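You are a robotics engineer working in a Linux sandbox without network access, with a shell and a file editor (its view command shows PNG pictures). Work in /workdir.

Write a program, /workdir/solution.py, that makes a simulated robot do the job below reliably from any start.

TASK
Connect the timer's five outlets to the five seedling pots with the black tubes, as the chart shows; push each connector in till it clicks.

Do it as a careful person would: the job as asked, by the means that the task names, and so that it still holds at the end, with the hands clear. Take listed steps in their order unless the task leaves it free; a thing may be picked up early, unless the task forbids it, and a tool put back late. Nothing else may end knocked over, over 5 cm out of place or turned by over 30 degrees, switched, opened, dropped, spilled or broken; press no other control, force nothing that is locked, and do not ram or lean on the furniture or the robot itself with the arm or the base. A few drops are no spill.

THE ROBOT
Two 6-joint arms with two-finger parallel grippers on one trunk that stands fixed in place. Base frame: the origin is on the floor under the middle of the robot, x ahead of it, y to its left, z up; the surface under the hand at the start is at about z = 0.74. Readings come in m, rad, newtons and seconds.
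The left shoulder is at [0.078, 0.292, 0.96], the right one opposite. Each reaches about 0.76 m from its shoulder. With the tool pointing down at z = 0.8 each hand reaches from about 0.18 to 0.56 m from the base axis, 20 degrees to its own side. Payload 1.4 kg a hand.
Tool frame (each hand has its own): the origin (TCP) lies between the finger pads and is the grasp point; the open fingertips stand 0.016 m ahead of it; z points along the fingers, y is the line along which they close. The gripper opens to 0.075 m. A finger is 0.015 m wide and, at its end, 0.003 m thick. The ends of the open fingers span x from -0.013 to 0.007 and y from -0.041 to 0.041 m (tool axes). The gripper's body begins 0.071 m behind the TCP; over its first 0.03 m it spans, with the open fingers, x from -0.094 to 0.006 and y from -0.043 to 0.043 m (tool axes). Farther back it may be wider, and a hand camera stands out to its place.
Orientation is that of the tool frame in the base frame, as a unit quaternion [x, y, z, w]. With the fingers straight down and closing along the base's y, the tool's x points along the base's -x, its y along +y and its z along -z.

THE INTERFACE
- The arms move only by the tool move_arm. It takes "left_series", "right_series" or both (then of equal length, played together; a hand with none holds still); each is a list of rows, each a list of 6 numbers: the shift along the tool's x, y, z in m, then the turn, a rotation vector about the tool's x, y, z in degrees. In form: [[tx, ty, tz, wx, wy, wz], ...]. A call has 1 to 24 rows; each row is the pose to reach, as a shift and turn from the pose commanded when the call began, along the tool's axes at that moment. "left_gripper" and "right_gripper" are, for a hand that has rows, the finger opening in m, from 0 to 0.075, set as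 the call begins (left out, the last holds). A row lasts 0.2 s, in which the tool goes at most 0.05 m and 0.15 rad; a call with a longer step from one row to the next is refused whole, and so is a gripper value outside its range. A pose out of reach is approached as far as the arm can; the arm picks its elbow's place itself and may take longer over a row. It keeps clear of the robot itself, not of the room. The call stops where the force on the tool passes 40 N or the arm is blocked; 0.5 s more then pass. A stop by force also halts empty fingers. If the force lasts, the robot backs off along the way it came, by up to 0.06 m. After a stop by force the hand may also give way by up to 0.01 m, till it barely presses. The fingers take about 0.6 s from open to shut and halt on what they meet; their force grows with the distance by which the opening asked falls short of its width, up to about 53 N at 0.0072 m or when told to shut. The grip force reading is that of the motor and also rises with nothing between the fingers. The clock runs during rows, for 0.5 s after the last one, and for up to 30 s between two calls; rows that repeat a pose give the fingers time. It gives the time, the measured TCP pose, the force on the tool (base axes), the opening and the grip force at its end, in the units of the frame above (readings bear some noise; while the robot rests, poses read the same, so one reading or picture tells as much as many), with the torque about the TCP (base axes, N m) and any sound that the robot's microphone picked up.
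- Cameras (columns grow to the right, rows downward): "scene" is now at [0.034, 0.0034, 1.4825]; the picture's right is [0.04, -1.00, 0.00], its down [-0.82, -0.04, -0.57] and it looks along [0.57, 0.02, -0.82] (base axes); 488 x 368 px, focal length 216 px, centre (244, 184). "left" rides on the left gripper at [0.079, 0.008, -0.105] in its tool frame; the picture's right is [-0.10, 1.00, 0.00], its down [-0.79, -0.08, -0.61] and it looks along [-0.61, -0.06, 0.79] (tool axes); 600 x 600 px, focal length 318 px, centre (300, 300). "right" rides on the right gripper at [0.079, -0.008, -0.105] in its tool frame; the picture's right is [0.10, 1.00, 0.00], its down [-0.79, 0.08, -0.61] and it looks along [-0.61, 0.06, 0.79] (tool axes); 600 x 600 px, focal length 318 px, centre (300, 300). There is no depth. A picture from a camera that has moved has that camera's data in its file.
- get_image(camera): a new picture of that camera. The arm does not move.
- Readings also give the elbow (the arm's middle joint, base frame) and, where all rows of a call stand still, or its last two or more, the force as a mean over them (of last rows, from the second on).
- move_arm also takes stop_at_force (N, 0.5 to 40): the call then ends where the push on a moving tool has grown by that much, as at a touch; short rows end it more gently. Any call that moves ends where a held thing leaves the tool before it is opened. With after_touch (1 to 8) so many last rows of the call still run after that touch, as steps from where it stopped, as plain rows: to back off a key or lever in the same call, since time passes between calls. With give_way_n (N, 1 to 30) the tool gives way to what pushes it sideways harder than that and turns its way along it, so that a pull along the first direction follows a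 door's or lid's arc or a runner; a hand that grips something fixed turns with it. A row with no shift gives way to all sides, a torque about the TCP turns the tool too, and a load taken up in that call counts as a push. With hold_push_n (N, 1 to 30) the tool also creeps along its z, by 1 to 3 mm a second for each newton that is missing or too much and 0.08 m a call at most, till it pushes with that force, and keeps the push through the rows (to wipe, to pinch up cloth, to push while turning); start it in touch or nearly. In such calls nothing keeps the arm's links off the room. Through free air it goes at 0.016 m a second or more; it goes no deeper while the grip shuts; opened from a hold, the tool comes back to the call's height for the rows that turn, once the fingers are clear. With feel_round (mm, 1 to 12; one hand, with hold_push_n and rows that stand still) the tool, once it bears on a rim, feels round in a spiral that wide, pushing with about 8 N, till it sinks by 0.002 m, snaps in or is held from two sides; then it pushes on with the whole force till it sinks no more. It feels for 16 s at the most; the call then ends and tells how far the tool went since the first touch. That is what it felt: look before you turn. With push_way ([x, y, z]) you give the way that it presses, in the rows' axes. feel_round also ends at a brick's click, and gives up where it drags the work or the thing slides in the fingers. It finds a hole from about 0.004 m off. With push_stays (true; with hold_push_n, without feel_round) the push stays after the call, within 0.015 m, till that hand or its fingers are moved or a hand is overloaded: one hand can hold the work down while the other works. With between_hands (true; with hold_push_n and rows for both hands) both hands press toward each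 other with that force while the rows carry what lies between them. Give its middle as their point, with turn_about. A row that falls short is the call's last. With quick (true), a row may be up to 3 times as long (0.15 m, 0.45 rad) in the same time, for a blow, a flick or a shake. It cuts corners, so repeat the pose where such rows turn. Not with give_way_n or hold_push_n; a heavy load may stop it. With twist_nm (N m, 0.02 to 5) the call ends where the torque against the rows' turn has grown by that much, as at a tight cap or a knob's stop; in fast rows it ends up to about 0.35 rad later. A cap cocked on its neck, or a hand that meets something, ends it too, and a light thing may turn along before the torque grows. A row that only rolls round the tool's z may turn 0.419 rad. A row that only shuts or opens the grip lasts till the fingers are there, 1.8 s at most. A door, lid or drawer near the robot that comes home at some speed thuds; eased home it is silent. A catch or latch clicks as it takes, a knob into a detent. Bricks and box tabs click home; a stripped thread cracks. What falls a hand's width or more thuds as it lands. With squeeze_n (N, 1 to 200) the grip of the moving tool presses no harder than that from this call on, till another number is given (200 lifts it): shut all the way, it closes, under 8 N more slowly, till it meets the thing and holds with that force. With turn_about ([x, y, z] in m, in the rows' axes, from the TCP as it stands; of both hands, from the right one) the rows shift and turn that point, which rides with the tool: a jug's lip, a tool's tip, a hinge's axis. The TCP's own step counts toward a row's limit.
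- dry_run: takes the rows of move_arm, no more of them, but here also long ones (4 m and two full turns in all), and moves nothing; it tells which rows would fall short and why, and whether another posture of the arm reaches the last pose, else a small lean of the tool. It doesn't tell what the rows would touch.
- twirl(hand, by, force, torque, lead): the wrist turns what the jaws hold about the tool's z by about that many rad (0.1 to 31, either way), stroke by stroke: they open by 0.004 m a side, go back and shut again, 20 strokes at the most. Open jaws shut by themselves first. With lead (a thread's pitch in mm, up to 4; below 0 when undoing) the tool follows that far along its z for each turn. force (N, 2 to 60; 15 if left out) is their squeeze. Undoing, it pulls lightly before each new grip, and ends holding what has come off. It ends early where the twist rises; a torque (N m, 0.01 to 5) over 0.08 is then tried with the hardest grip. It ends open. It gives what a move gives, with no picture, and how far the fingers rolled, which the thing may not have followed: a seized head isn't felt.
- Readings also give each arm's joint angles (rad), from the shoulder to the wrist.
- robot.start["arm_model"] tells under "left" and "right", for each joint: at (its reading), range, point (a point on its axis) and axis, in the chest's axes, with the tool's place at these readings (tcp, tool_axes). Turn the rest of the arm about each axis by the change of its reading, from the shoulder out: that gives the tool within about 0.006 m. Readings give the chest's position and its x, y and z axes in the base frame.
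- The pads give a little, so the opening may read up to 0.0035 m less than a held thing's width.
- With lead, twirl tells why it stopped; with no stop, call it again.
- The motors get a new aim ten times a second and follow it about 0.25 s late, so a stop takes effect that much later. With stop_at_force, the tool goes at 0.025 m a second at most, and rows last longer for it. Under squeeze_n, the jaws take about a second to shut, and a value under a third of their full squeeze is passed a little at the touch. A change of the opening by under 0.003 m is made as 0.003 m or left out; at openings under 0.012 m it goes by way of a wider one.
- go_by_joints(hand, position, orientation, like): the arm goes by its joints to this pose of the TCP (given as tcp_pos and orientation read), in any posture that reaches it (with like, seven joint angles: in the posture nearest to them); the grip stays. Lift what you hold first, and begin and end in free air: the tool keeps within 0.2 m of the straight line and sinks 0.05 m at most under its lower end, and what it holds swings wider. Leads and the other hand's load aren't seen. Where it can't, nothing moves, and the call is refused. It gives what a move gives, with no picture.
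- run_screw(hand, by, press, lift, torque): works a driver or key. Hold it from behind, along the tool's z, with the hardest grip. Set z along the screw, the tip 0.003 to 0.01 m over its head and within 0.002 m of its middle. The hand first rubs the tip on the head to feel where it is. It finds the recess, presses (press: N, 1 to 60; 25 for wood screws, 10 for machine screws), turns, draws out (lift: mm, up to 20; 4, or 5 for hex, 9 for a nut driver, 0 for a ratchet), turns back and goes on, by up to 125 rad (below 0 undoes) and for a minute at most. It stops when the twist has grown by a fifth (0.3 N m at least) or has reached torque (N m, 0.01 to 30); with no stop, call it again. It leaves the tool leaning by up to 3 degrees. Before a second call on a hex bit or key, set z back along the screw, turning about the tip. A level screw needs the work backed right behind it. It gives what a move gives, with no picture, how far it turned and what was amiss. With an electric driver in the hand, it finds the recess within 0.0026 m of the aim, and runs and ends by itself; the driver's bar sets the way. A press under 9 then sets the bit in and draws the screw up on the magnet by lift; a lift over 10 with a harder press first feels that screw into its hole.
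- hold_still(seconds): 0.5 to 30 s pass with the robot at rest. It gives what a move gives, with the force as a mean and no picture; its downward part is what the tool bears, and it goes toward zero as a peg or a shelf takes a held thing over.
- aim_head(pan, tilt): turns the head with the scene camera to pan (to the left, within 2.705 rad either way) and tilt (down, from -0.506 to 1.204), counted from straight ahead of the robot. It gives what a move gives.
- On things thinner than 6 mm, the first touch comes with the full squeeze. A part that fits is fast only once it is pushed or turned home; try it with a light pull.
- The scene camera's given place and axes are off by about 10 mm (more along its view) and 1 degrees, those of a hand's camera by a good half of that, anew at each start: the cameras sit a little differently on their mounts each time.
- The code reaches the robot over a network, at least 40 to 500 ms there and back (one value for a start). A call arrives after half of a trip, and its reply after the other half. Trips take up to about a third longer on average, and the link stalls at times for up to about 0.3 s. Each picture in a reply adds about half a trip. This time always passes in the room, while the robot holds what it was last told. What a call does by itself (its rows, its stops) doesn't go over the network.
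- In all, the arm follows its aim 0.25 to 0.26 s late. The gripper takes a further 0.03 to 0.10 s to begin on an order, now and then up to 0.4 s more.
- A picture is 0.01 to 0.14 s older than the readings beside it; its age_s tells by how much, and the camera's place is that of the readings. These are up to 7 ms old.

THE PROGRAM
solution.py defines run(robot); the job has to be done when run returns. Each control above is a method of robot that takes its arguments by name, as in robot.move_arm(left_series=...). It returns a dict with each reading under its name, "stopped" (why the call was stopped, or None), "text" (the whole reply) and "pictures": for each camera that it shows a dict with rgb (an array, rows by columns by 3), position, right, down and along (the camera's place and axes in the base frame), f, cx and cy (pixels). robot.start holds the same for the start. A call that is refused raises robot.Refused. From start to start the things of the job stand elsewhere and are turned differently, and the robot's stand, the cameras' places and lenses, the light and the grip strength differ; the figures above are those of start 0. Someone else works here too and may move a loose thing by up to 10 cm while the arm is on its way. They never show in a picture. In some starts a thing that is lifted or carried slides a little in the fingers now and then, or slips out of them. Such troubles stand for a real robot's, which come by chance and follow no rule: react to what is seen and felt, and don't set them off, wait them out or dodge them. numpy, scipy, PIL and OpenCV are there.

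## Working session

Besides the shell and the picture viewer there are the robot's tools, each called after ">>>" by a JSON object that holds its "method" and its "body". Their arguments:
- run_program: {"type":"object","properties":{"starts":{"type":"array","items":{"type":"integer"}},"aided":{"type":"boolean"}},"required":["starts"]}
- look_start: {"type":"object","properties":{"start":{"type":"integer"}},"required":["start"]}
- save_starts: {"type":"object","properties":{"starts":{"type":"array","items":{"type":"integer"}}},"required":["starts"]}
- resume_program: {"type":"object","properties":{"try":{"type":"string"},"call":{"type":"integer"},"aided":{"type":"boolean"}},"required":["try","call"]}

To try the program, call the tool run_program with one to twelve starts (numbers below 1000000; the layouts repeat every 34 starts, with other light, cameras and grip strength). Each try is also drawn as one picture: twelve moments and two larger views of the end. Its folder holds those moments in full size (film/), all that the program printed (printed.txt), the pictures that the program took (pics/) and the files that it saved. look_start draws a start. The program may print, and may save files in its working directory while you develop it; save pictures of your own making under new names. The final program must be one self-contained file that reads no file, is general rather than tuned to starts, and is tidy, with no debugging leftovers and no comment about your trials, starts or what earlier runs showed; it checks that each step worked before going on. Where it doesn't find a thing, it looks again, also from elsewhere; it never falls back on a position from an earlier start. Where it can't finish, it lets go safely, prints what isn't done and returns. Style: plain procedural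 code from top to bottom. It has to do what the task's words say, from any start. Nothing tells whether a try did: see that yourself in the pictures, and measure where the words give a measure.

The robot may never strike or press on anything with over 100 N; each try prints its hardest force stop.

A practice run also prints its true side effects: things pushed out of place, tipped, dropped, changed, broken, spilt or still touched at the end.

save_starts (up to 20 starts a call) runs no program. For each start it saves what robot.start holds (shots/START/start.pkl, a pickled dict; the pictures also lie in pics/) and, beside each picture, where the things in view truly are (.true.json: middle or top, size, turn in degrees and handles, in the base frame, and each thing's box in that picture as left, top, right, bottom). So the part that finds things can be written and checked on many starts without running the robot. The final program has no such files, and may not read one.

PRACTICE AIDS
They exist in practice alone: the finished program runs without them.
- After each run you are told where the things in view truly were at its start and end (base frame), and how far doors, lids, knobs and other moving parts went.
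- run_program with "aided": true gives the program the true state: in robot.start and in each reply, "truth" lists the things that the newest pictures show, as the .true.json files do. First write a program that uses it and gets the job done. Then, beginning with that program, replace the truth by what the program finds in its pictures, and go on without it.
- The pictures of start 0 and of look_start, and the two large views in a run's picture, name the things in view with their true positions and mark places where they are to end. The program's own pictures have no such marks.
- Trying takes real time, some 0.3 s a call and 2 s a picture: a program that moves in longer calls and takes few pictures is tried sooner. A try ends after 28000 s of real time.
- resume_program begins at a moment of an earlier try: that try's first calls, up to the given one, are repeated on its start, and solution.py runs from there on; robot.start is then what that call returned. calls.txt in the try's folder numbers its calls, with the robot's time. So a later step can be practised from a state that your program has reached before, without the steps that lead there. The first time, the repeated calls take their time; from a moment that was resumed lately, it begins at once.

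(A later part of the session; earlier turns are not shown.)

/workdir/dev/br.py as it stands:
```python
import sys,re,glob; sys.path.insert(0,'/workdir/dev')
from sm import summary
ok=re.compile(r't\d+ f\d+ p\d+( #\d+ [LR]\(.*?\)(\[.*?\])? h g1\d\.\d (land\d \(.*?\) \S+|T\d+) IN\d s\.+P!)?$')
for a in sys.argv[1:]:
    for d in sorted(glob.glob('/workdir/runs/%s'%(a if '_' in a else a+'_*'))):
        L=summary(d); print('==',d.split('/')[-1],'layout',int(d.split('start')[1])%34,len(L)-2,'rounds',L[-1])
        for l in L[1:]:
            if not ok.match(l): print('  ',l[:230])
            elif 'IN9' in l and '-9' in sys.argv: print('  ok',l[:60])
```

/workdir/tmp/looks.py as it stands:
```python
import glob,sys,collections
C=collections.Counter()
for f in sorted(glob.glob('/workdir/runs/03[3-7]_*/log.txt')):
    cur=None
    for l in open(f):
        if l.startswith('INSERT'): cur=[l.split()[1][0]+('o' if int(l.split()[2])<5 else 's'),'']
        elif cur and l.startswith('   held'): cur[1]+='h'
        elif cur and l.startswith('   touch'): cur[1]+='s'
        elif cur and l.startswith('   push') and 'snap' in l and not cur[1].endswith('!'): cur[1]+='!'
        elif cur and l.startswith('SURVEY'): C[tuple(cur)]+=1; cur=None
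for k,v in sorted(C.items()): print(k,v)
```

>>> {"method": "run_program", "body": {"starts": [105,106,107,108,110,111,112,113,115,117,118,119]}}

```text
start 105: the program ran to its end; ended at 747 s after 371 calls; force stops 0; side effects: none; picture: runs/038_start105/film.png
truly, at the start (base frame, m): drip tube middle [0.271, 0.004, 0.743]; tube connector middle [0.274, 0.258, 0.746], turned -1.0 degrees; tube connector middle [0.269, -0.25, 0.746], turned 179.0 degrees; drip tube middle [0.414, 0.146, 0.743]; tube connector middle [0.437, 0.398, 0.746], turned -6.0 degrees; tube connector middle [0.361, -0.1, 0.746], turned 163.0 degrees; drip tube middle [0.338, 0.022, 0.743]; tube connector middle [0.311, 0.274, 0.746], turned 6.0 degrees; tube connector middle [0.366, -0.231, 0.746], turned -174.0 degrees; drip tube middle [0.405, 0.056, 0.744]; tube connector middle [0.416, 0.309, 0.746], turned -8.0 degrees; tube connector middle [0.402, -0.198, 0.746], turned 178.0 degrees; drip tube middle [0.436, -0.023, 0.743]; tube connector middle [0.436, 0.231, 0.746], turned 4.0 degrees; tube connector middle [0.436, -0.277, 0.746], turned -179.0 degrees; chart middle [0.725, -0.021, 0.873], turned -91.0 degrees
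truly, at the end (base frame, m): drip tube middle [0.368, 0.167, 0.765]; tube connector middle [0.49, 0.054, 0.776], turned -90.0 degrees; tube connector middle [0.492, 0.255, 0.808], turned -91.0 degrees; drip tube middle [0.376, 0.024, 0.761]; tube connector middle [0.49, 0.162, 0.775], turned -90.0 degrees; tube connector middle [0.492, -0.076, 0.807], turned -85.0 degrees; drip tube middle [0.373, -0.124, 0.769]; tube connector middle [0.492, -0.245, 0.808], turned -90.0 degrees; tube connector middle [0.49, 0.017, 0.776], turned -88.0 degrees; drip tube middle [0.367, 0.242, 0.771]; tube connector middle [0.49, 0.126, 0.776], turned -91.0 degrees; tube connector middle [0.492, 0.34, 0.808], turned -90.0 degrees; drip tube middle [0.374, -0.049, 0.766]; tube connector middle [0.492, -0.16, 0.808], turned -90.0 degrees; tube connector middle [0.49, 0.09, 0.776], turned -89.0 degrees; brown sampler box lid flap middle [0.445, 0.613, 0.741], turned to -0.0 degrees (shut 90.0, open 0.0)
truly, parts that move: brown sampler box lid flap turns from 90 (shut) to 0 (open) degrees: 0 at the start, 0 to 0 on the way, -0 at the end; brown sampler box right lid wing turns from 90 (shut) to 0 (open) degrees: 0 at the start, 0 to 0 on the way, 0 at the end; brown sampler box lid turns from 90 (shut) to 0 (open) degrees: 0 at the start, 0 to 0 on the way, -0 at the end; brown sampler box right back ear turns from 90 (shut) to 0 (open) degrees: 0 at the start, 0 to 0 on the way, 0 at the end; brown sampler box left lid wing turns from 90 (shut) to 0 (open) degrees: 0 at the start, 0 to 0 on the way, 0 at the end
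All five outlets are connected as the chart shows.
plugged 10 time 743.2

start 106: the program ran to its end; ended at 636 s after 343 calls; force stops 0; side effects: none; picture: runs/038_start106/film.png
truly, at the start (base frame, m): drip tube middle [0.289, -0.028, 0.743]; tube connector middle [0.277, 0.226, 0.746], turned 3.0 degrees; tube connector middle [0.3, -0.281, 0.746], turned -177.0 degrees; drip tube middle [0.375, 0.052, 0.743]; tube connector middle [0.361, 0.305, 0.746], turned 5.0 degrees; tube connector middle [0.405, -0.199, 0.746], turned -168.0 degrees; drip tube middle [0.367, -0.063, 0.744]; tube connector middle [0.383, 0.189, 0.747], turned -9.0 degrees; tube connector middle [0.386, -0.315, 0.746], turned -170.0 degrees; drip tube middle [0.441, -0.133, 0.743]; tube connector middle [0.429, 0.12, 0.746], turned 3.0 degrees; tube connector middle [0.454, -0.387, 0.746], turned -177.0 degrees; drip tube middle [0.468, -0.042, 0.743]; tube connector middle [0.455, 0.211, 0.746], turned 3.0 degrees; tube connector middle [0.481, -0.296, 0.746], turned -177.0 degrees; brown sampler box right lid wing middle [0.349, 0.611, 0.741], turned to 0.0 degrees (shut 90.0, open 0.0)
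truly, at the end (base frame, m): drip tube middle [0.419, 0.156, 0.763]; tube connector middle [0.49, 0.026, 0.775], turned -90.0 degrees; tube connector middle [0.492, 0.24, 0.808], turned -90.0 degrees; drip tube middle [0.372, -0.144, 0.767]; tube connector middle [0.492, -0.26, 0.808], turned -90.0 degrees; tube connector middle [0.49, -0.01, 0.776], turned -89.0 degrees; drip tube middle [0.373, -0.223, 0.771]; tube connector middle [0.492, -0.345, 0.808], turned -90.0 degrees; tube connector middle [0.49, -0.083, 0.776], turned -88.0 degrees; drip tube middle [0.375, -0.081, 0.764]; tube connector middle [0.491, -0.176, 0.807], turned -88.0 degrees; tube connector middle [0.49, 0.062, 0.776], turned -89.0 degrees; drip tube middle [0.419, 0.089, 0.771]; tube connector middle [0.49, -0.046, 0.776], turned -90.0 degrees; tube connector middle [0.492, 0.155, 0.809], turned -91.0 degrees; brown sampler box right lid wing middle [0.349, 0.611, 0.741], turned to 0.0 degrees (shut 90.0, open 0.0)
truly, parts that move: brown sampler box right lid wing turns from 90 (shut) to 0 (open) degrees: 0 at the start, 0 to 0 on the way, 0 at the end; brown sampler box lid flap turns from 90 (shut) to 0 (open) degrees: 0 at the start, 0 to 0 on the way, -0 at the end; brown sampler box lid turns from 90 (shut) to 0 (open) degrees: 0 at the start, 0 to 0 on the way, 0 at the end; brown sampler box right back ear turns from 90 (shut) to 0 (open) degrees: 0 at the start, 0 to 0 on the way, 0 at the end; brown sampler box back wall turns from 90 (shut) to 0 (open) degrees: -0 at the start, -0 to -0 on the way, -0 at the end
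All five outlets are connected as the chart shows.
plugged 10 time 632.8

start 107: the program ran to its end; ended at 702 s after 332 calls; force stops 0; side effects: none; picture: runs/038_start107/film.png
truly, at the start (base frame, m): drip tube middle [0.282, -0.029, 0.743]; tube connector middle [0.282, 0.225, 0.746], turned 0.0 degrees; tube connector middle [0.282, -0.283, 0.746], turned 180.0 degrees; drip tube middle [0.315, -0.105, 0.743]; tube connector middle [0.308, 0.149, 0.746], turned 2.0 degrees; tube connector middle [0.322, -0.359, 0.746], turned -179.0 degrees; drip tube middle [0.417, -0.188, 0.743]; tube connector middle [0.386, 0.062, 0.746], turned 1.0 degrees; tube connector middle [0.446, -0.44, 0.746], turned -176.0 degrees; drip tube middle [0.362, -0.086, 0.744]; tube connector middle [0.366, 0.167, 0.746], turned 0.0 degrees; tube connector middle [0.379, -0.339, 0.747], turned -170.0 degrees; drip tube middle [0.417, -0.149, 0.745]; tube connector middle [0.456, 0.1, 0.746], turned -1.0 degrees; tube connector middle [0.354, -0.394, 0.747], turned 176.0 degrees; brown sampler box lid flap middle [0.445, 0.463, 0.741], turned to 0.0 degrees (shut 90.0, open 0.0)
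truly, at the end (base frame, m): drip tube middle [0.368, 0.095, 0.768]; tube connector middle [0.49, -0.024, 0.775], turned -90.0 degrees; tube connector middle [0.492, 0.19, 0.808], turned -91.0 degrees; drip tube middle [0.373, -0.123, 0.765]; tube connector middle [0.492, -0.225, 0.808], turned -89.0 degrees; tube connector middle [0.49, 0.012, 0.776], turned -89.0 degrees; drip tube middle [0.37, 0.024, 0.764]; tube connector middle [0.492, 0.105, 0.808], turned -91.0 degrees; tube connector middle [0.49, -0.096, 0.776], turned -90.0 degrees; drip tube middle [0.373, -0.272, 0.771]; tube connector middle [0.492, -0.395, 0.808], turned -90.0 degrees; tube connector middle [0.49, -0.133, 0.776], turned -89.0 degrees; drip tube middle [0.373, -0.197, 0.769]; tube connector middle [0.492, -0.31, 0.807], turned -91.0 degrees; tube connector middle [0.49, -0.06, 0.776], turned -87.0 degrees; brown sampler box right lid wing middle [0.349, 0.561, 0.741], turned to 0.0 degrees (shut 90.0, open 0.0)
truly, parts that move: brown sampler box lid flap turns from 90 (shut) to 0 (open) degrees: 0 at the start, 0 to 0 on the way, -0 at the end; brown sampler box right lid wing turns from 90 (shut) to 0 (open) degrees: 0 at the start, 0 to 0 on the way, 0 at the end; brown sampler box back wall turns from 90 (shut) to 0 (open) degrees: -0 at the start, -0 to -0 on the way, -0 at the end
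All five outlets are connected as the chart shows.
plugged 10 time 698.4

start 108: the program ran to its end; ended at 581 s after 337 calls; force stops 0; side effects: none; picture: runs/038_start108/film.png
truly, at the start (base frame, m): drip tube middle [0.233, 0.135, 0.743]; tube connector middle [0.247, 0.389, 0.746], turned -3.0 degrees; tube connector middle [0.219, -0.119, 0.746], turned 177.0 degrees; drip tube middle [0.296, 0.095, 0.743]; tube connector middle [0.335, 0.346, 0.746], turned -8.0 degrees; tube connector middle [0.259, -0.156, 0.746], turned 172.0 degrees; drip tube middle [0.298, 0.001, 0.744]; tube connector middle [0.263, 0.25, 0.746], turned 20.0 degrees; tube connector middle [0.293, -0.252, 0.746], turned 178.0 degrees; drip tube middle [0.358, -0.017, 0.743]; tube connector middle [0.369, 0.236, 0.746], turned -2.0 degrees; tube connector middle [0.347, -0.271, 0.746], turned 177.0 degrees; drip tube middle [0.409, 0.149, 0.743]; tube connector middle [0.4, 0.402, 0.746], turned 2.0 degrees; tube connector middle [0.419, -0.105, 0.746], turned -178.0 degrees
truly, at the end (base frame, m): drip tube middle [0.317, 0.164, 0.765]; tube connector middle [0.44, 0.054, 0.776], turned -90.0 degrees; tube connector middle [0.442, 0.255, 0.808], turned -91.0 degrees; drip tube middle [0.317, 0.247, 0.771]; tube connector middle [0.44, 0.126, 0.776], turned -91.0 degrees; tube connector middle [0.442, 0.34, 0.808], turned -90.0 degrees; drip tube middle [0.323, -0.122, 0.772]; tube connector middle [0.442, -0.245, 0.808], turned -90.0 degrees; tube connector middle [0.44, 0.017, 0.776], turned -88.0 degrees; drip tube middle [0.323, -0.051, 0.768]; tube connector middle [0.442, -0.16, 0.808], turned -90.0 degrees; tube connector middle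 [0.44, 0.09, 0.776], turned -89.0 degrees; drip tube middle [0.324, 0.021, 0.763]; tube connector middle [0.44, 0.162, 0.775], turned -91.0 degrees; tube connector middle [0.441, -0.076, 0.807], turned -86.0 degrees; brown sampler box lid flap middle [0.395, 0.613, 0.741], turned to -0.0 degrees (shut 90.0, open 0.0)
truly, parts that move: brown sampler box lid flap turns from 90 (shut) to 0 (open) degrees: 0 at the start, 0 to 0 on the way, -0 at the end; brown sampler box lid turns from 90 (shut) to 0 (open) degrees: 0 at the start, 0 to 0 on the way, 0 at the end; brown sampler box back wall turns from 90 (shut) to 0 (open) degrees: -0 at the start, -0 to -0 on the way, -0 at the end
All five outlets are connected as the chart shows.
plugged 10 time 576.9

start 110: the program ran to its end; ended at 686 s after 346 calls; force stops 0; side effects: none; picture: runs/038_start110/film.png
truly, at the start (base frame, m): drip tube middle [0.283, -0.052, 0.743]; tube connector middle [0.287, 0.202, 0.746], turned -1.0 degrees; tube connector middle [0.279, -0.306, 0.746], turned 179.0 degrees; drip tube middle [0.376, 0.067, 0.744]; tube connector middle [0.446, 0.311, 0.746], turned -12.0 degrees; tube connector middle [0.311, -0.177, 0.746], turned 171.0 degrees; drip tube middle [0.374, -0.077, 0.745]; tube connector middle [0.272, 0.148, 0.747], turned 39.0 degrees; tube connector middle [0.402, -0.325, 0.746], turned 178.0 degrees; drip tube middle [0.402, 0.022, 0.743]; tube connector middle [0.373, 0.274, 0.746], turned 7.0 degrees; tube connector middle [0.427, -0.231, 0.746], turned -174.0 degrees; drip tube middle [0.457, -0.033, 0.743]; tube connector middle [0.445, 0.221, 0.746], turned 1.0 degrees; tube connector middle [0.473, -0.286, 0.746],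 turned -176.0 degrees
truly, at the end (base frame, m): drip tube middle [0.367, 0.143, 0.772]; tube connector middle [0.491, 0.026, 0.776], turned -92.0 degrees; tube connector middle [0.492, 0.24, 0.808], turned -90.0 degrees; drip tube middle [0.369, 0.077, 0.766]; tube connector middle [0.49, -0.046, 0.776], turned -91.0 degrees; tube connector middle [0.492, 0.155, 0.808], turned -91.0 degrees; drip tube middle [0.373, -0.224, 0.77]; tube connector middle [0.492, -0.345, 0.808], turned -90.0 degrees; tube connector middle [0.49, -0.083, 0.776], turned -88.0 degrees; drip tube middle [0.373, -0.148, 0.767]; tube connector middle [0.492, -0.26, 0.808], turned -90.0 degrees; tube connector middle [0.49, -0.011, 0.776], turned -89.0 degrees; drip tube middle [0.376, -0.082, 0.762]; tube connector middle [0.491, -0.176, 0.807], turned -85.0 degrees; tube connector middle [0.49, 0.062, 0.776], turned -90.0 degrees; brown sampler box right lid wing middle [0.349, 0.611, 0.741], turned to 0.0 degrees (shut 90.0, open 0.0)
truly, parts that move: brown sampler box right lid wing turns from 90 (shut) to 0 (open) degrees: 0 at the start, 0 to 0 on the way, 0 at the end; brown sampler box lid flap turns from 90 (shut) to 0 (open) degrees: 0 at the start, 0 to 0 on the way, -0 at the end; brown sampler box back wall turns from 90 (shut) to 0 (open) degrees: -0 at the start, -0 to -0 on the way, -0 at the end
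All five outlets are connected as the chart shows.
plugged 10 time 681.5

start 111: the program ran to its end; ended at 682 s after 353 calls; force stops 0; side effects: none; picture: runs/038_start111/film.png
truly, at the start (base frame, m): drip tube middle [0.245, -0.108, 0.743]; tube connector middle [0.245, 0.146, 0.746], turned 1.0 degrees; tube connector middle [0.242, -0.362, 0.746], turned 179.0 degrees; drip tube middle [0.28, -0.081, 0.746]; tube connector middle [0.259, 0.171, 0.746], turned -3.0 degrees; tube connector middle [0.29, -0.334, 0.746], turned 174.0 degrees; drip tube middle [0.287, -0.055, 0.743]; tube connector middle [0.305, 0.197, 0.746], turned 2.0 degrees; tube connector middle [0.277, -0.307, 0.746], turned -173.0 degrees; drip tube middle [0.358, 0.061, 0.743]; tube connector middle [0.368, 0.315, 0.746], turned -2.0 degrees; tube connector middle [0.349, -0.193, 0.746], turned 178.0 degrees; drip tube middle [0.378, -0.081, 0.743]; tube connector middle [0.411, 0.171, 0.746], turned -8.0 degrees; tube connector middle [0.344, -0.333, 0.746], turned 172.0 degrees
truly, at the end (base frame, m): drip tube middle [0.324, -0.076, 0.764]; tube connector middle [0.442, -0.176, 0.808], turned -89.0 degrees; tube connector middle [0.44, 0.062, 0.776], turned -89.0 degrees; drip tube middle [0.323, -0.145, 0.766]; tube connector middle [0.442, -0.26, 0.808], turned -90.0 degrees; tube connector middle [0.44, -0.011, 0.776], turned -87.0 degrees; drip tube middle [0.324, -0.223, 0.768]; tube connector middle [0.442, -0.345, 0.808], turned -90.0 degrees; tube connector middle [0.44, -0.083, 0.776], turned -88.0 degrees; drip tube middle [0.319, 0.07, 0.766]; tube connector middle [0.44, -0.046, 0.776], turned -90.0 degrees; tube connector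 middle [0.442, 0.155, 0.808], turned -91.0 degrees; drip tube middle [0.317, 0.14, 0.769]; tube connector middle [0.442, 0.24, 0.808], turned -90.0 degrees; tube connector middle [0.44, 0.026, 0.775], turned -90.0 degrees; brown sampler box lid flap middle [0.395, 0.513, 0.741], turned to -0.0 degrees (shut 90.0, open 0.0)
truly, parts that move: brown sampler box right lid wing turns from 90 (shut) to 0 (open) degrees: 0 at the start, 0 to 0 on the way, 0 at the end; brown sampler box lid flap turns from 90 (shut) to 0 (open) degrees: 0 at the start, 0 to 0 on the way, -0 at the end; brown sampler box back wall turns from 90 (shut) to 0 (open) degrees: -0 at the start, -0 to -0 on the way, -0 at the end
All five outlets are connected as the chart shows.
plugged 10 time 678.5

start 112: the program ran to its end; ended at 601 s after 346 calls; force stops 0; side effects: none; picture: runs/038_start112/film.png
truly, at the start (base frame, m): drip tube middle [0.222, -0.113, 0.743]; tube connector middle [0.218, 0.141, 0.746], turned 1.0 degrees; tube connector middle [0.225, -0.367, 0.746], turned -179.0 degrees; drip tube middle [0.376, 0.01, 0.743]; tube connector middle [0.341, 0.261, 0.746], turned 9.0 degrees; tube connector middle [0.402, -0.243, 0.746], turned -175.0 degrees; drip tube middle [0.283, -0.133, 0.743]; tube connector middle [0.26, 0.12, 0.746], turned 5.0 degrees; tube connector middle [0.306, -0.386, 0.746], turned -175.0 degrees; drip tube middle [0.356, -0.054, 0.743]; tube connector middle [0.341, 0.2, 0.746], turned 3.0 degrees; tube connector middle [0.371, -0.307, 0.746], turned -177.0 degrees; drip tube middle [0.41, -0.09, 0.743]; tube connector middle [0.392, 0.164, 0.746], turned 4.0 degrees; tube connector middle [0.428, -0.343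, 0.746], turned -176.0 degrees; brown sampler box lid flap middle [0.395, 0.463, 0.741], turned to 0.0 degrees (shut 90.0, open 0.0)
truly, at the end (base frame, m): drip tube middle [0.322, -0.194, 0.767]; tube connector middle [0.442, -0.31, 0.808], turned -90.0 degrees; tube connector middle [0.44, -0.061, 0.776], turned -88.0 degrees; drip tube middle [0.317, 0.017, 0.765]; tube connector middle [0.44, -0.096, 0.776], turned -90.0 degrees; tube connector middle [0.442, 0.105, 0.808], turned -91.0 degrees; drip tube middle [0.323, -0.272, 0.771]; tube connector middle [0.442, -0.395, 0.808], turned -90.0 degrees; tube connector middle [0.44, -0.133, 0.776], turned -89.0 degrees; drip tube middle [0.324, -0.129, 0.765]; tube connector middle [0.442, -0.225, 0.808], turned -89.0 degrees; tube connector middle [0.44, 0.012, 0.776], turned -89.0 degrees; drip tube middle [0.318, 0.088, 0.77]; tube connector middle [0.44, -0.024, 0.775], turned -90.0 degrees; tube connector middle [0.442, 0.19, 0.808], turned -91.0 degrees; brown sampler box right lid wing middle [0.299, 0.561, 0.741], turned to 0.0 degrees (shut 90.0, open 0.0)
truly, parts that move: brown sampler box lid flap turns from 90 (shut) to 0 (open) degrees: 0 at the start, 0 to 0 on the way, -0 at the end; brown sampler box right lid wing turns from 90 (shut) to 0 (open) degrees: 0 at the start, 0 to 0 on the way, 0 at the end; brown sampler box back wall turns from 90 (shut) to 0 (open) degrees: -0 at the start, -0 to -0 on the way, -0 at the end
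All five outlets are connected as the chart shows.
plugged 10 time 597.6

start 113: the program ran to its end; ended at 830 s after 427 calls; force stops 0; side effects: none; picture: runs/038_start113/film.png
truly, at the start (base frame, m): drip tube middle [0.291, -0.15, 0.743]; tube connector middle [0.282, 0.103, 0.746], turned 2.0 degrees; tube connector middle [0.299, -0.404, 0.746], turned -178.0 degrees; drip tube middle [0.319, -0.045, 0.743]; tube connector middle [0.29, 0.208, 0.746], turned 6.0 degrees; tube connector middle [0.347, -0.297, 0.746], turned -174.0 degrees; drip tube middle [0.366, -0.139, 0.743]; tube connector middle [0.355, 0.115, 0.746], turned 3.0 degrees; tube connector middle [0.378, -0.392, 0.746], turned -177.0 degrees; drip tube middle [0.41, -0.104, 0.743]; tube connector middle [0.412, 0.15, 0.746], turned 0.0 degrees; tube connector middle [0.409, -0.358, 0.746], turned 180.0 degrees; drip tube middle [0.457, -0.095, 0.743]; tube connector middle [0.442, 0.158, 0.746], turned 3.0 degrees; tube connector middle [0.471, -0.349, 0.746], turned -177.0 degrees; brown sampler box lid flap middle [0.445, 0.463, 0.741], turned to 0.0 degrees (shut 90.0, open 0.0)
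truly, at the end (base frame, m): drip tube middle [0.373, -0.195, 0.766]; tube connector middle [0.492, -0.31, 0.808], turned -90.0 degrees; tube connector middle [0.49, -0.061, 0.776], turned -89.0 degrees; drip tube middle [0.368, 0.009, 0.763]; tube connector middle [0.492, 0.105, 0.807], turned -91.0 degrees; tube connector middle [0.49, -0.096, 0.776], turned -90.0 degrees; drip tube middle [0.373, -0.272, 0.77]; tube connector middle [0.492, -0.395, 0.808], turned -90.0 degrees; tube connector middle [0.49, -0.133, 0.776], turned -88.0 degrees; drip tube middle [0.368, 0.093, 0.769]; tube connector middle [0.49, -0.025, 0.775], turned -89.0 degrees; tube connector middle [0.492, 0.19, 0.808], turned -90.0 degrees; drip tube middle [0.375, -0.13, 0.765]; tube connector middle [0.491, -0.226, 0.807], turned -88.0 degrees; tube connector middle [0.49, 0.012, 0.776], turned -90.0 degrees; brown sampler box right lid wing middle [0.349, 0.561, 0.741], turned to 0.0 degrees (shut 90.0, open 0.0)
truly, parts that move: brown sampler box lid flap turns from 90 (shut) to 0 (open) degrees: 0 at the start, 0 to 0 on the way, -0 at the end; brown sampler box right lid wing turns from 90 (shut) to 0 (open) degrees: 0 at the start, 0 to 0 on the way, 0 at the end; brown sampler box lid turns from 90 (shut) to 0 (open) degrees: 0 at the start, 0 to 0 on the way, 0 at the end; brown sampler box right back ear turns from 90 (shut) to 0 (open) degrees: 0 at the start, 0 to 0 on the way, 0 at the end; brown sampler box back wall turns from 90 (shut) to 0 (open) degrees: -0 at the start, -0 to -0 on the way, -0 at the end
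All five outlets are connected as the chart shows.
plugged 10 time 826.0

start 115: the program ran to its end; ended at 607 s after 320 calls; force stops 0; side effects: none; picture: runs/038_start115/film.png
truly, at the start (base frame, m): drip tube middle [0.24, -0.085, 0.743]; tube connector middle [0.23, 0.169, 0.746], turned 2.0 degrees; tube connector middle [0.25, -0.338, 0.746], turned -178.0 degrees; drip tube middle [0.311, 0.104, 0.743]; tube connector middle [0.367, 0.351, 0.746], turned -6.0 degrees; tube connector middle [0.266, -0.144, 0.746], turned 180.0 degrees; drip tube middle [0.313, 0.09, 0.745]; tube connector middle [0.3, 0.344, 0.746], turned 5.0 degrees; tube connector middle [0.338, -0.162, 0.751], turned -171.0 degrees; drip tube middle [0.358, -0.066, 0.743]; tube connector middle [0.361, 0.185, 0.746], turned 12.0 degrees; tube connector middle [0.338, -0.318, 0.746], turned 180.0 degrees; drip tube middle [0.391, -0.001, 0.746]; tube connector middle [0.325, 0.242, 0.746], turned 19.0 degrees; tube connector middle [0.419, -0.253, 0.746], turned -180.0 degrees
truly, at the end (base frame, m): drip tube middle [0.323, -0.095, 0.767]; tube connector middle [0.442, -0.21, 0.808], turned -90.0 degrees; tube connector middle [0.44, 0.039, 0.776], turned -89.0 degrees; drip tube middle [0.318, 0.122, 0.764]; tube connector middle [0.44, 0.004, 0.776], turned -90.0 degrees; tube connector middle [0.442, 0.205, 0.807], turned -91.0 degrees; drip tube middle [0.317, 0.191, 0.77]; tube connector middle [0.44, 0.076, 0.775], turned -90.0 degrees; tube connector middle [0.442, 0.29, 0.808], turned -90.0 degrees; drip tube middle [0.323, -0.174, 0.77]; tube connector middle [0.442, -0.295, 0.808], turned -90.0 degrees; tube connector middle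 [0.44, -0.033, 0.776], turned -88.0 degrees; drip tube middle [0.325, -0.03, 0.765]; tube connector middle [0.442, -0.125, 0.808], turned -89.0 degrees; tube connector middle [0.44, 0.111, 0.776], turned -89.0 degrees; brown sampler box lid flap middle [0.395, 0.563, 0.741], turned to -0.0 degrees (shut 90.0, open 0.0)
truly, parts that move: brown sampler box lid flap turns from 90 (shut) to 0 (open) degrees: 0 at the start, 0 to 0 on the way, -0 at the end; brown sampler box back wall turns from 90 (shut) to 0 (open) degrees: -0 at the start, -0 to -0 on the way, -0 at the end
All five outlets are connected as the chart shows.
plugged 10 time 603.5

start 117: the program ran to its end; ended at 882 s after 488 calls; force stops 0; side effects: none; picture: runs/038_start117/film.png
truly, at the start (base frame, m): drip tube middle [0.252, 0.014, 0.743]; tube connector middle [0.254, 0.268, 0.746], turned -1.0 degrees; tube connector middle [0.249, -0.24, 0.746], turned 179.0 degrees; drip tube middle [0.333, 0.078, 0.743]; tube connector middle [0.323, 0.332, 0.746], turned 2.0 degrees; tube connector middle [0.343, -0.175, 0.746], turned -178.0 degrees; drip tube middle [0.302, -0.096, 0.744]; tube connector middle [0.353, 0.153, 0.747], turned -16.0 degrees; tube connector middle [0.264, -0.347, 0.746], turned 172.0 degrees; drip tube middle [0.403, 0.019, 0.743]; tube connector middle [0.43, 0.272, 0.746], turned -7.0 degrees; tube connector middle [0.376, -0.233, 0.746], turned 174.0 degrees; drip tube middle [0.428, -0.077, 0.743]; tube connector middle [0.436, 0.177, 0.746], turned -6.0 degrees; tube connector middle [0.428, -0.331, 0.746], turned -180.0 degrees; brown sampler box lid flap middle [0.395, 0.513, 0.741], turned to 0.0 degrees (shut 90.0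, open 0.0)
truly, at the end (base frame, m): drip tube middle [0.325, -0.218, 0.771]; tube connector middle [0.44, -0.083, 0.776], turned -89.0 degrees; drip tube middle [0.321, -0.139, 0.767]; tube connector middle [0.442, -0.26, 0.808], turned -89.0 degrees; tube connector middle [0.44, -0.01, 0.776], turned -90.0 degrees; drip tube middle [0.329, -0.091, 0.769]; tube connector middle [0.442, -0.175, 0.808], turned -89.0 degrees; tube connector middle [0.44, 0.061, 0.776], turned -87.0 degrees; drip tube middle [0.317, 0.137, 0.769]; tube connector middle [0.44, 0.025, 0.775], turned -89.0 degrees; tube connector middle [0.442, 0.24, 0.808], turned -90.0 degrees; drip tube middle [0.319, 0.066, 0.763]; tube connector middle [0.44, -0.047, 0.775], turned -88.0 degrees; tube connector middle [0.442, 0.155, 0.808], turned -90.0 degrees; brown sampler box lid flap middle [0.395, 0.513, 0.741], turned to -0.0 degrees (shut 90.0, open 0.0); brown sampler box right lid wing middle [0.299, 0.611, 0.741], turned to 0.0 degrees (shut 90.0, open 0.0)
truly, parts that move: brown sampler box lid flap turns from 90 (shut) to 0 (open) degrees: 0 at the start, 0 to 0 on the way, -0 at the end; brown sampler box right lid wing turns from 90 (shut) to 0 (open) degrees: 0 at the start, 0 to 0 on the way, 0 at the end; brown sampler box lid turns from 90 (shut) to 0 (open) degrees: 0 at the start, 0 to 0 on the way, 0 at the end; brown sampler box right back ear turns from 90 (shut) to 0 (open) degrees: 0 at the start, 0 to 0 on the way, 0 at the end; brown sampler box left lid wing turns from 90 (shut) to 0 (open) degrees: 0 at the start, 0 to 0 on the way, 0 at the end; brown sampler box back wall turns from 90 (shut) to 0 (open) degrees: -0 at the start, -0 to -0 on the way, -0 at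 the end
All five outlets are connected as the chart shows.
plugged 10 time 878.6

start 118: the program ran to its end; ended at 652 s after 348 calls; force stops 0; side effects: none; picture: runs/038_start118/film.png
truly, at the start (base frame, m): drip tube middle [0.342, 0.055, 0.743]; tube connector middle [0.329, 0.308, 0.746], turned 3.0 degrees; tube connector middle [0.355, -0.199, 0.746], turned -177.0 degrees; drip tube middle [0.381, -0.039, 0.743]; tube connector middle [0.376, 0.215, 0.746], turned 1.0 degrees; tube connector middle [0.387, -0.293, 0.746], turned -179.0 degrees; drip tube middle [0.465, 0.109, 0.743]; tube connector middle [0.511, 0.358, 0.746], turned -8.0 degrees; tube connector middle [0.415, -0.138, 0.746], turned 175.0 degrees; drip tube middle [0.458, 0.122, 0.744]; tube connector middle [0.457, 0.375, 0.746], turned -3.0 degrees; tube connector middle [0.469, -0.132, 0.746], turned -179.0 degrees; drip tube middle [0.496, 0.01, 0.743]; tube connector middle [0.507, 0.264, 0.746], turned -3.0 degrees; brown sampler box right lid wing middle [0.399, 0.711, 0.741], turned to 0.0 degrees (shut 90.0, open 0.0); brown sampler box lid flap middle [0.495, 0.613, 0.741], turned to 0.0 degrees (shut 90.0, open 0.0)
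truly, at the end (base frame, m): drip tube middle [0.42, 0.175, 0.765]; tube connector middle [0.54, 0.054, 0.776], turned -91.0 degrees; tube connector middle [0.542, 0.255, 0.808], turned -90.0 degrees; drip tube middle [0.418, 0.244, 0.768]; tube connector middle [0.541, 0.126, 0.776], turned -92.0 degrees; tube connector middle [0.542, 0.34, 0.808], turned -90.0 degrees; drip tube middle [0.423, -0.047, 0.767]; tube connector middle [0.54, 0.09, 0.775], turned -90.0 degrees; tube connector middle [0.542, -0.16, 0.808], turned -90.0 degrees; drip tube middle [0.423, -0.124, 0.773]; tube connector middle [0.542, -0.245, 0.808], turned -90.0 degrees; tube connector middle [0.54, 0.017, 0.776], turned -88.0 degrees; drip tube middle [0.423, 0.023, 0.764]; tube connector middle [0.54, 0.162, 0.775], turned -91.0 degrees; tube connector middle [0.541, -0.076, 0.807], turned -86.0 degrees; brown sampler box lid flap middle [0.495, 0.613, 0.741], turned to -0.0 degrees (shut 90.0, open 0.0)
truly, parts that move: brown sampler box right lid wing turns from 90 (shut) to 0 (open) degrees: 0 at the start, 0 to 0 on the way, 0 at the end; brown sampler box lid flap turns from 90 (shut) to 0 (open) degrees: 0 at the start, 0 to 0 on the way, -0 at the end; brown sampler box lid turns from 90 (shut) to 0 (open) degrees: 0 at the start, 0 to 0 on the way, 0 at the end
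All five outlets are connected as the chart shows.
plugged 10 time 648.3

start 119: the program ran to its end; ended at 901 s after 453 calls; force stops 0; side effects: none; picture: runs/038_start119/film.png
truly, at the start (base frame, m): drip tube middle [0.326, 0.049, 0.743]; tube connector middle [0.354, 0.302, 0.746], turned -6.0 degrees; tube connector middle [0.299, -0.203, 0.746], turned 174.0 degrees; drip tube middle [0.378, -0.119, 0.743]; tube connector middle [0.367, 0.134, 0.746], turned -1.0 degrees; tube connector middle [0.408, -0.371, 0.746], turned -172.0 degrees; drip tube middle [0.492, -0.118, 0.743]; tube connector middle [0.486, 0.136, 0.746], turned 5.0 degrees; tube connector middle [0.478, -0.371, 0.746], turned 175.0 degrees; drip tube middle [0.428, 0.011, 0.744]; tube connector middle [0.436, 0.26, 0.747], turned 167.0 degrees; tube connector middle [0.496, -0.229, 0.746], turned 25.0 degrees; drip tube middle [0.47, -0.06, 0.743]; tube connector middle [0.479, 0.194, 0.746], turned -3.0 degrees; tube connector middle [0.463, -0.314, 0.746], turned -180.0 degrees; brown sampler box lid flap middle [0.445, 0.513, 0.741], turned to 0.0 degrees (shut 90.0, open 0.0)
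truly, at the end (base frame, m): drip tube middle [0.41, 0.17, 0.763]; tube connector middle [0.49, 0.026, 0.775], turned -91.0 degrees; tube connector middle [0.492, 0.24, 0.808], turned -90.0 degrees; drip tube middle [0.373, -0.221, 0.772]; tube connector middle [0.492, -0.345, 0.808], turned -90.0 degrees; tube connector middle [0.49, -0.083, 0.776], turned -88.0 degrees; drip tube middle [0.373, -0.077, 0.765]; tube connector middle [0.492, -0.175, 0.808], turned -89.0 degrees; tube connector middle [0.49, 0.061, 0.776], turned -89.0 degrees; drip tube middle [0.373, -0.144, 0.77]; tube connector middle [0.49, -0.011, 0.776], turned 91.0 degrees; tube connector middle [0.492, -0.26, 0.808], turned 91.0 degrees; drip tube middle [0.415, 0.086, 0.762]; tube connector middle [0.49, -0.046, 0.776], turned -90.0 degrees; tube connector middle [0.492, 0.155, 0.808], turned -87.0 degrees; brown sampler box right lid wing middle [0.349, 0.611, 0.742], turned to 0.0 degrees (shut 90.0, open 0.0)
truly, parts that move: brown sampler box lid flap turns from 90 (shut) to 0 (open) degrees: 0 at the start, 0 to 0 on the way, -0 at the end; brown sampler box right lid wing turns from 90 (shut) to 0 (open) degrees: 0 at the start, 0 to 0 on the way, 0 at the end; brown sampler box lid turns from 90 (shut) to 0 (open) degrees: 0 at the start, 0 to 0 on the way, 0 at the end; brown sampler box right back ear turns from 90 (shut) to 0 (open) degrees: 0 at the start, 0 to 0 on the way, 0 at the end; brown sampler box back wall turns from 90 (shut) to 0 (open) degrees: -0 at the start, -0 to -0 on the way, 0 at the end; brown sampler box left lid wing turns from 90 (shut) to 0 (open) degrees: 0 at the start, 0 to 0 on the way, 0 at the end; brown sampler box left back ear turns from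 90 (shut) to 0 (open) degrees: 0 at the start, 0 to 0 on the way, 0 at the end
All five outlets are connected as the chart shows.
plugged 10 time 896.8
```

```bash
cd /workdir && python3 dev/br.py 038 | cut -c1-230; grep -h "seated" runs/038_start117/log.txt | tail -1; python3 tmp/sk.py '038_*' | cut -c1-250; sed -i "s/03\[3-7\]_/038_/" tmp/looks.py; python3 tmp/looks.py
```

```text
== 038_start105 layout 3 10 rounds t743 f0 p10
   t115 f9 p1 #61 R(-145 -352 y-81 c0.32) h g11.1 T501 IN7 s............ s........... s....P!
== 038_start106 layout 4 10 rounds t632 f0 p10
   t41 f10 p0 #28 L(-50 220 y91 c0.11)[-15 36 0] h g12.5 land3 (-110 344) 383.8 IN3 s..P s.....P!
== 038_start107 layout 5 10 rounds t698 f0 p10
   t616 f1 p9 #293 R(-107 -340 y-29 c0.04) h g12.5 T492 IN9 s...........P! CLOSE 9 1.0
== 038_start108 layout 6 10 rounds t576 f0 p10
   t102 f9 p1 #59 R(-104 -270 y-50 c0.51) h g11.5 T506 IN7 s s s...P!
== 038_start110 layout 8 11 rounds t681 f0 p10
   t45 f10 p0 #28 L(-59 321 y76 c0.08) h g12.5 UNFIT(-1.2 0.2 -5.0 0.64) lay(-119 341 y96)
   t74 f10 p0 #45 R(-30 -275 y-88 c0.11)[15 36 10] h g12.5 land0 (-140 -308) -347.6 IN0 s....PP!
== 038_start111 layout 9 11 rounds t678 f0 p10
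   t43 f10 p0 #28 L(-43 179 y81 c0.10)[-15 36 -10] h g12.2 land3 (-125 344) 383.8 IN3 UNFIT(-0.5 0.6 -10.0 0.63) lay(-136 -216 y-92)
== 038_start112 layout 10 11 rounds t597 f0 p10
   t37 f10 p0 #28 R(-25 -282 y-87 c0.10)[0 36 28] h g10.7 lay(-107 -298 y-98)
== 038_start113 layout 11 14 rounds t826 f0 p10
   t44 f10 p0 #28 R(-32 -288 y-86 c0.05)[15 36 10] h g12.0 UNFIT(0.1 -2.0 -0.8 0.64) lay(-56 -348 y-92)
   t72 f10 p0 #45 L(-214 267 y96 c0.10)[-30 36 0] h g10.8 land3 (-125 344) 383.8 IN3 s.... s........ UNFIT(-1.0 1.6 -4.4 0.59) lay(-137 -136 y-92)
   t301 f8 p2 #159 L(-236 162 y98 c0.02)[180 36 0] h g12.3 lay(-138 203 y80)
   t512 f5 p5 #264 R(-144 -311 y-76 c0.47) h g12.3 UNFIT(-0.5 0.6 -7.2 0.72) lay(-88 -305 y-84)
== 038_start115 layout 13 10 rounds t603 f0 p10
   t550 f1 p9 #289 R(-139 -357 y-39 c0.05) h g12.5 T497 IN9 s...P! CLOSE 9 1.0
== 038_start117 layout 15 17 rounds t878 f0 p10
   t40 f10 p0 #28 L(-24 281 y84 c0.13)[0 36 -28] h g10.8 lay(-73 303 y94)
   t65 f10 p0 #44 L(-17 185 y85 c0.16)[0 12 -28] h g11.0 lay(-93 370 y96)
   t411 f4 p6 #234 R(-111 -164 y-87 c0.10)[15 36 0] h g12.8 land2 (-125 -380) -380.0 <245:pop> IN2 s..........P! CLOSE 0 0.0 CLOSE 7 0.28
   t493 f5 p5 #275 R(-152 -369 y-100 c0.13) h g12.3 T529 lay(-113 -494 y-92)
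   t634 f3 p7 #352 R(-143 -312 y-84 c0.13) h g11.0 T529 lay(-110 -361 y-92)
   t664 f3 p7 #371 R(-121 -346 y-78 c0.74) h g11.0 UNFIT(-1.4 -1.0 -4.4 0.67) lay(-162 -326 y-94)
== 038_start118 layout 16 11 rounds t648 f0 p10
   t42 f10 p0 #28 L(-44 267 y82 c0.14)[0 36 -10] h g12.2 land0 (-125 -308) -347.6 <39:left the tool> LOST
   t594 f1 p9 #316 R(-107 -358 y-37 c0.02) h g12.4 T496 IN9 s....P! CLOSE 9 1.0
== 038_start119 layout 17 14 rounds t896 f0 p10
   t45 f10 p0 #28 L(-26 202 y87 c0.11)[-20 36 -14] h g10.8 lay(-118 215 y100)
   t74 f10 p0 #44 L(-18 144 y96 c0.19)[180 12 28] h g10.8 lay(-60 166 y94)
   t101 f10 p0 #60 L(-69 270 y76 c0.14) h g12.6 land3 (-110 344) 383.8 IN3 s............ s........ s.. s...... lay(-153 -234 y-94)
   t396 f8 p2 #198 R(-21 -315 y-86 c0.05)[0 36 28] h g10.8 lay(-63 -332 y-94)
   seated {0: [np.float32(1.0), np.float32(1.0)], 1: [np.float32(1.0), np.float32(1.0)], 2: [np.float32(1.0), np.float32(1.0)], 3: [np.float32(1.0), np.float32(1.0)], 4: [np.float32(1.0), np.float32(1.0)], 5: [np.float32(1.0), 0.0], 6: [np.float32(1.0), np.float32(1.0)], 7: [np.float32(1.0), np.float32(1.0)], 8: [0.0, np.float32(1.0)], 9: [0.0, np.float32(0.9)]}
133 seeks 122 ok
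38_105 r7 L1 -0,2,2 | -0.6,0,0 0.1,0,5 -0.6,-2,-1 -0.1,-2,4 -0.5,-2,2 0.2,-2,6* -1.9,-5,-6 -0.6,-4,2 -0.9,3,-3 -0.0,5,5 -0.8,5,2 0.2,4,8* 
38_105 r7 L4 -0,0,3 | 0.1,-0,7 -0.7,-2,4 -0.3,-1,9 -0.6,-3,3 -0.0,-1,8 -0.8,-5,-1 -0.2,-3,6 -1.5,0,0 -0.8,5,7 -0.8,4,1 23.0,10,33 
38_106 l3 L-0 5,-0,8 | 5.3,-1,3 5.9,-1,4* [0.1]
38_108 r7 L-4 18,6,15 |  
38_108 r7 L-0 16,4,14 |  
38_113 l3 L3 -5,-4,4 | -5.3,-0,-4 -4.9,1,2 -5.2,3,2 -4.7,0,12 
38_113 l3 L5 -5,-3,7 | -5.2,2,-1 -4.8,1,7 -5.2,1,6 -4.4,-0,12 -5.3,4,3 -5.0,3,14 -5.0,1,9 -4.5,-3,19 
38_119 l3 L1 2,0,4 | 2.5,0,4 3.1,-0,9* 2.4,1,1 2.9,1,6 2.2,2,3 3.0,2,9* 2.4,4,-1 2.6,2,9 2.2,-2,2 2.7,-4,8 2.3,-3,-1 2.7,-2,2 
38_119 l3 L3 2,-0,7 | 2.5,0,4 3.0,-0,8 2.4,1,2 3.2,1,8 2.1,6,-2 2.7,5,5 2.1,4,3 2.9,-3,12* 
38_119 l3 L-2 2,0,2 | 2.5,-0,1 3.4,-0,8* 
38_119 l3 L1 3,-1,5 | 2.4,-0,2 3.1,-0,6 2.6,3,-1 3.2,2,6 2.2,2,3 3.1,1,10* 
l 51 y,z,dx,touch pct [[-0.7, 0.2, 0.7, 1.3, 1.3], [-0.7, 0.5, 1.4, 2.2, 2.8], [-0.1, 0.5, 1.2, 2.4, 2.8], [-3.1, -1.6, 0.6, 2.1, 2.7]]
r 71 y,z,dx,touch pct [[-1.6, -1.3, -0.5, 0.5, 1.3], [-2.2, 0.0, 1.6, 2.6, 3.3], [-0.4, 0.1, 1.2, 2.2, 2.6], [-2.0, -0.6, 1.4, 2.7, 4.4]]
('lo', 'h') 1
('lo', 'hhs!') 1
('lo', 'hs!') 25
('lo', 'hshs!') 1
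('lo', 'hshsh') 1
('lo', 'hshshshs') 1
('ls', 'hs!') 24
('ro', 'hhs!') 2
('ro', 'hs!') 32
('rs', 'hhshshs!') 1
('rs', 'hs!') 35
('rs', 'hshshs!') 1
```

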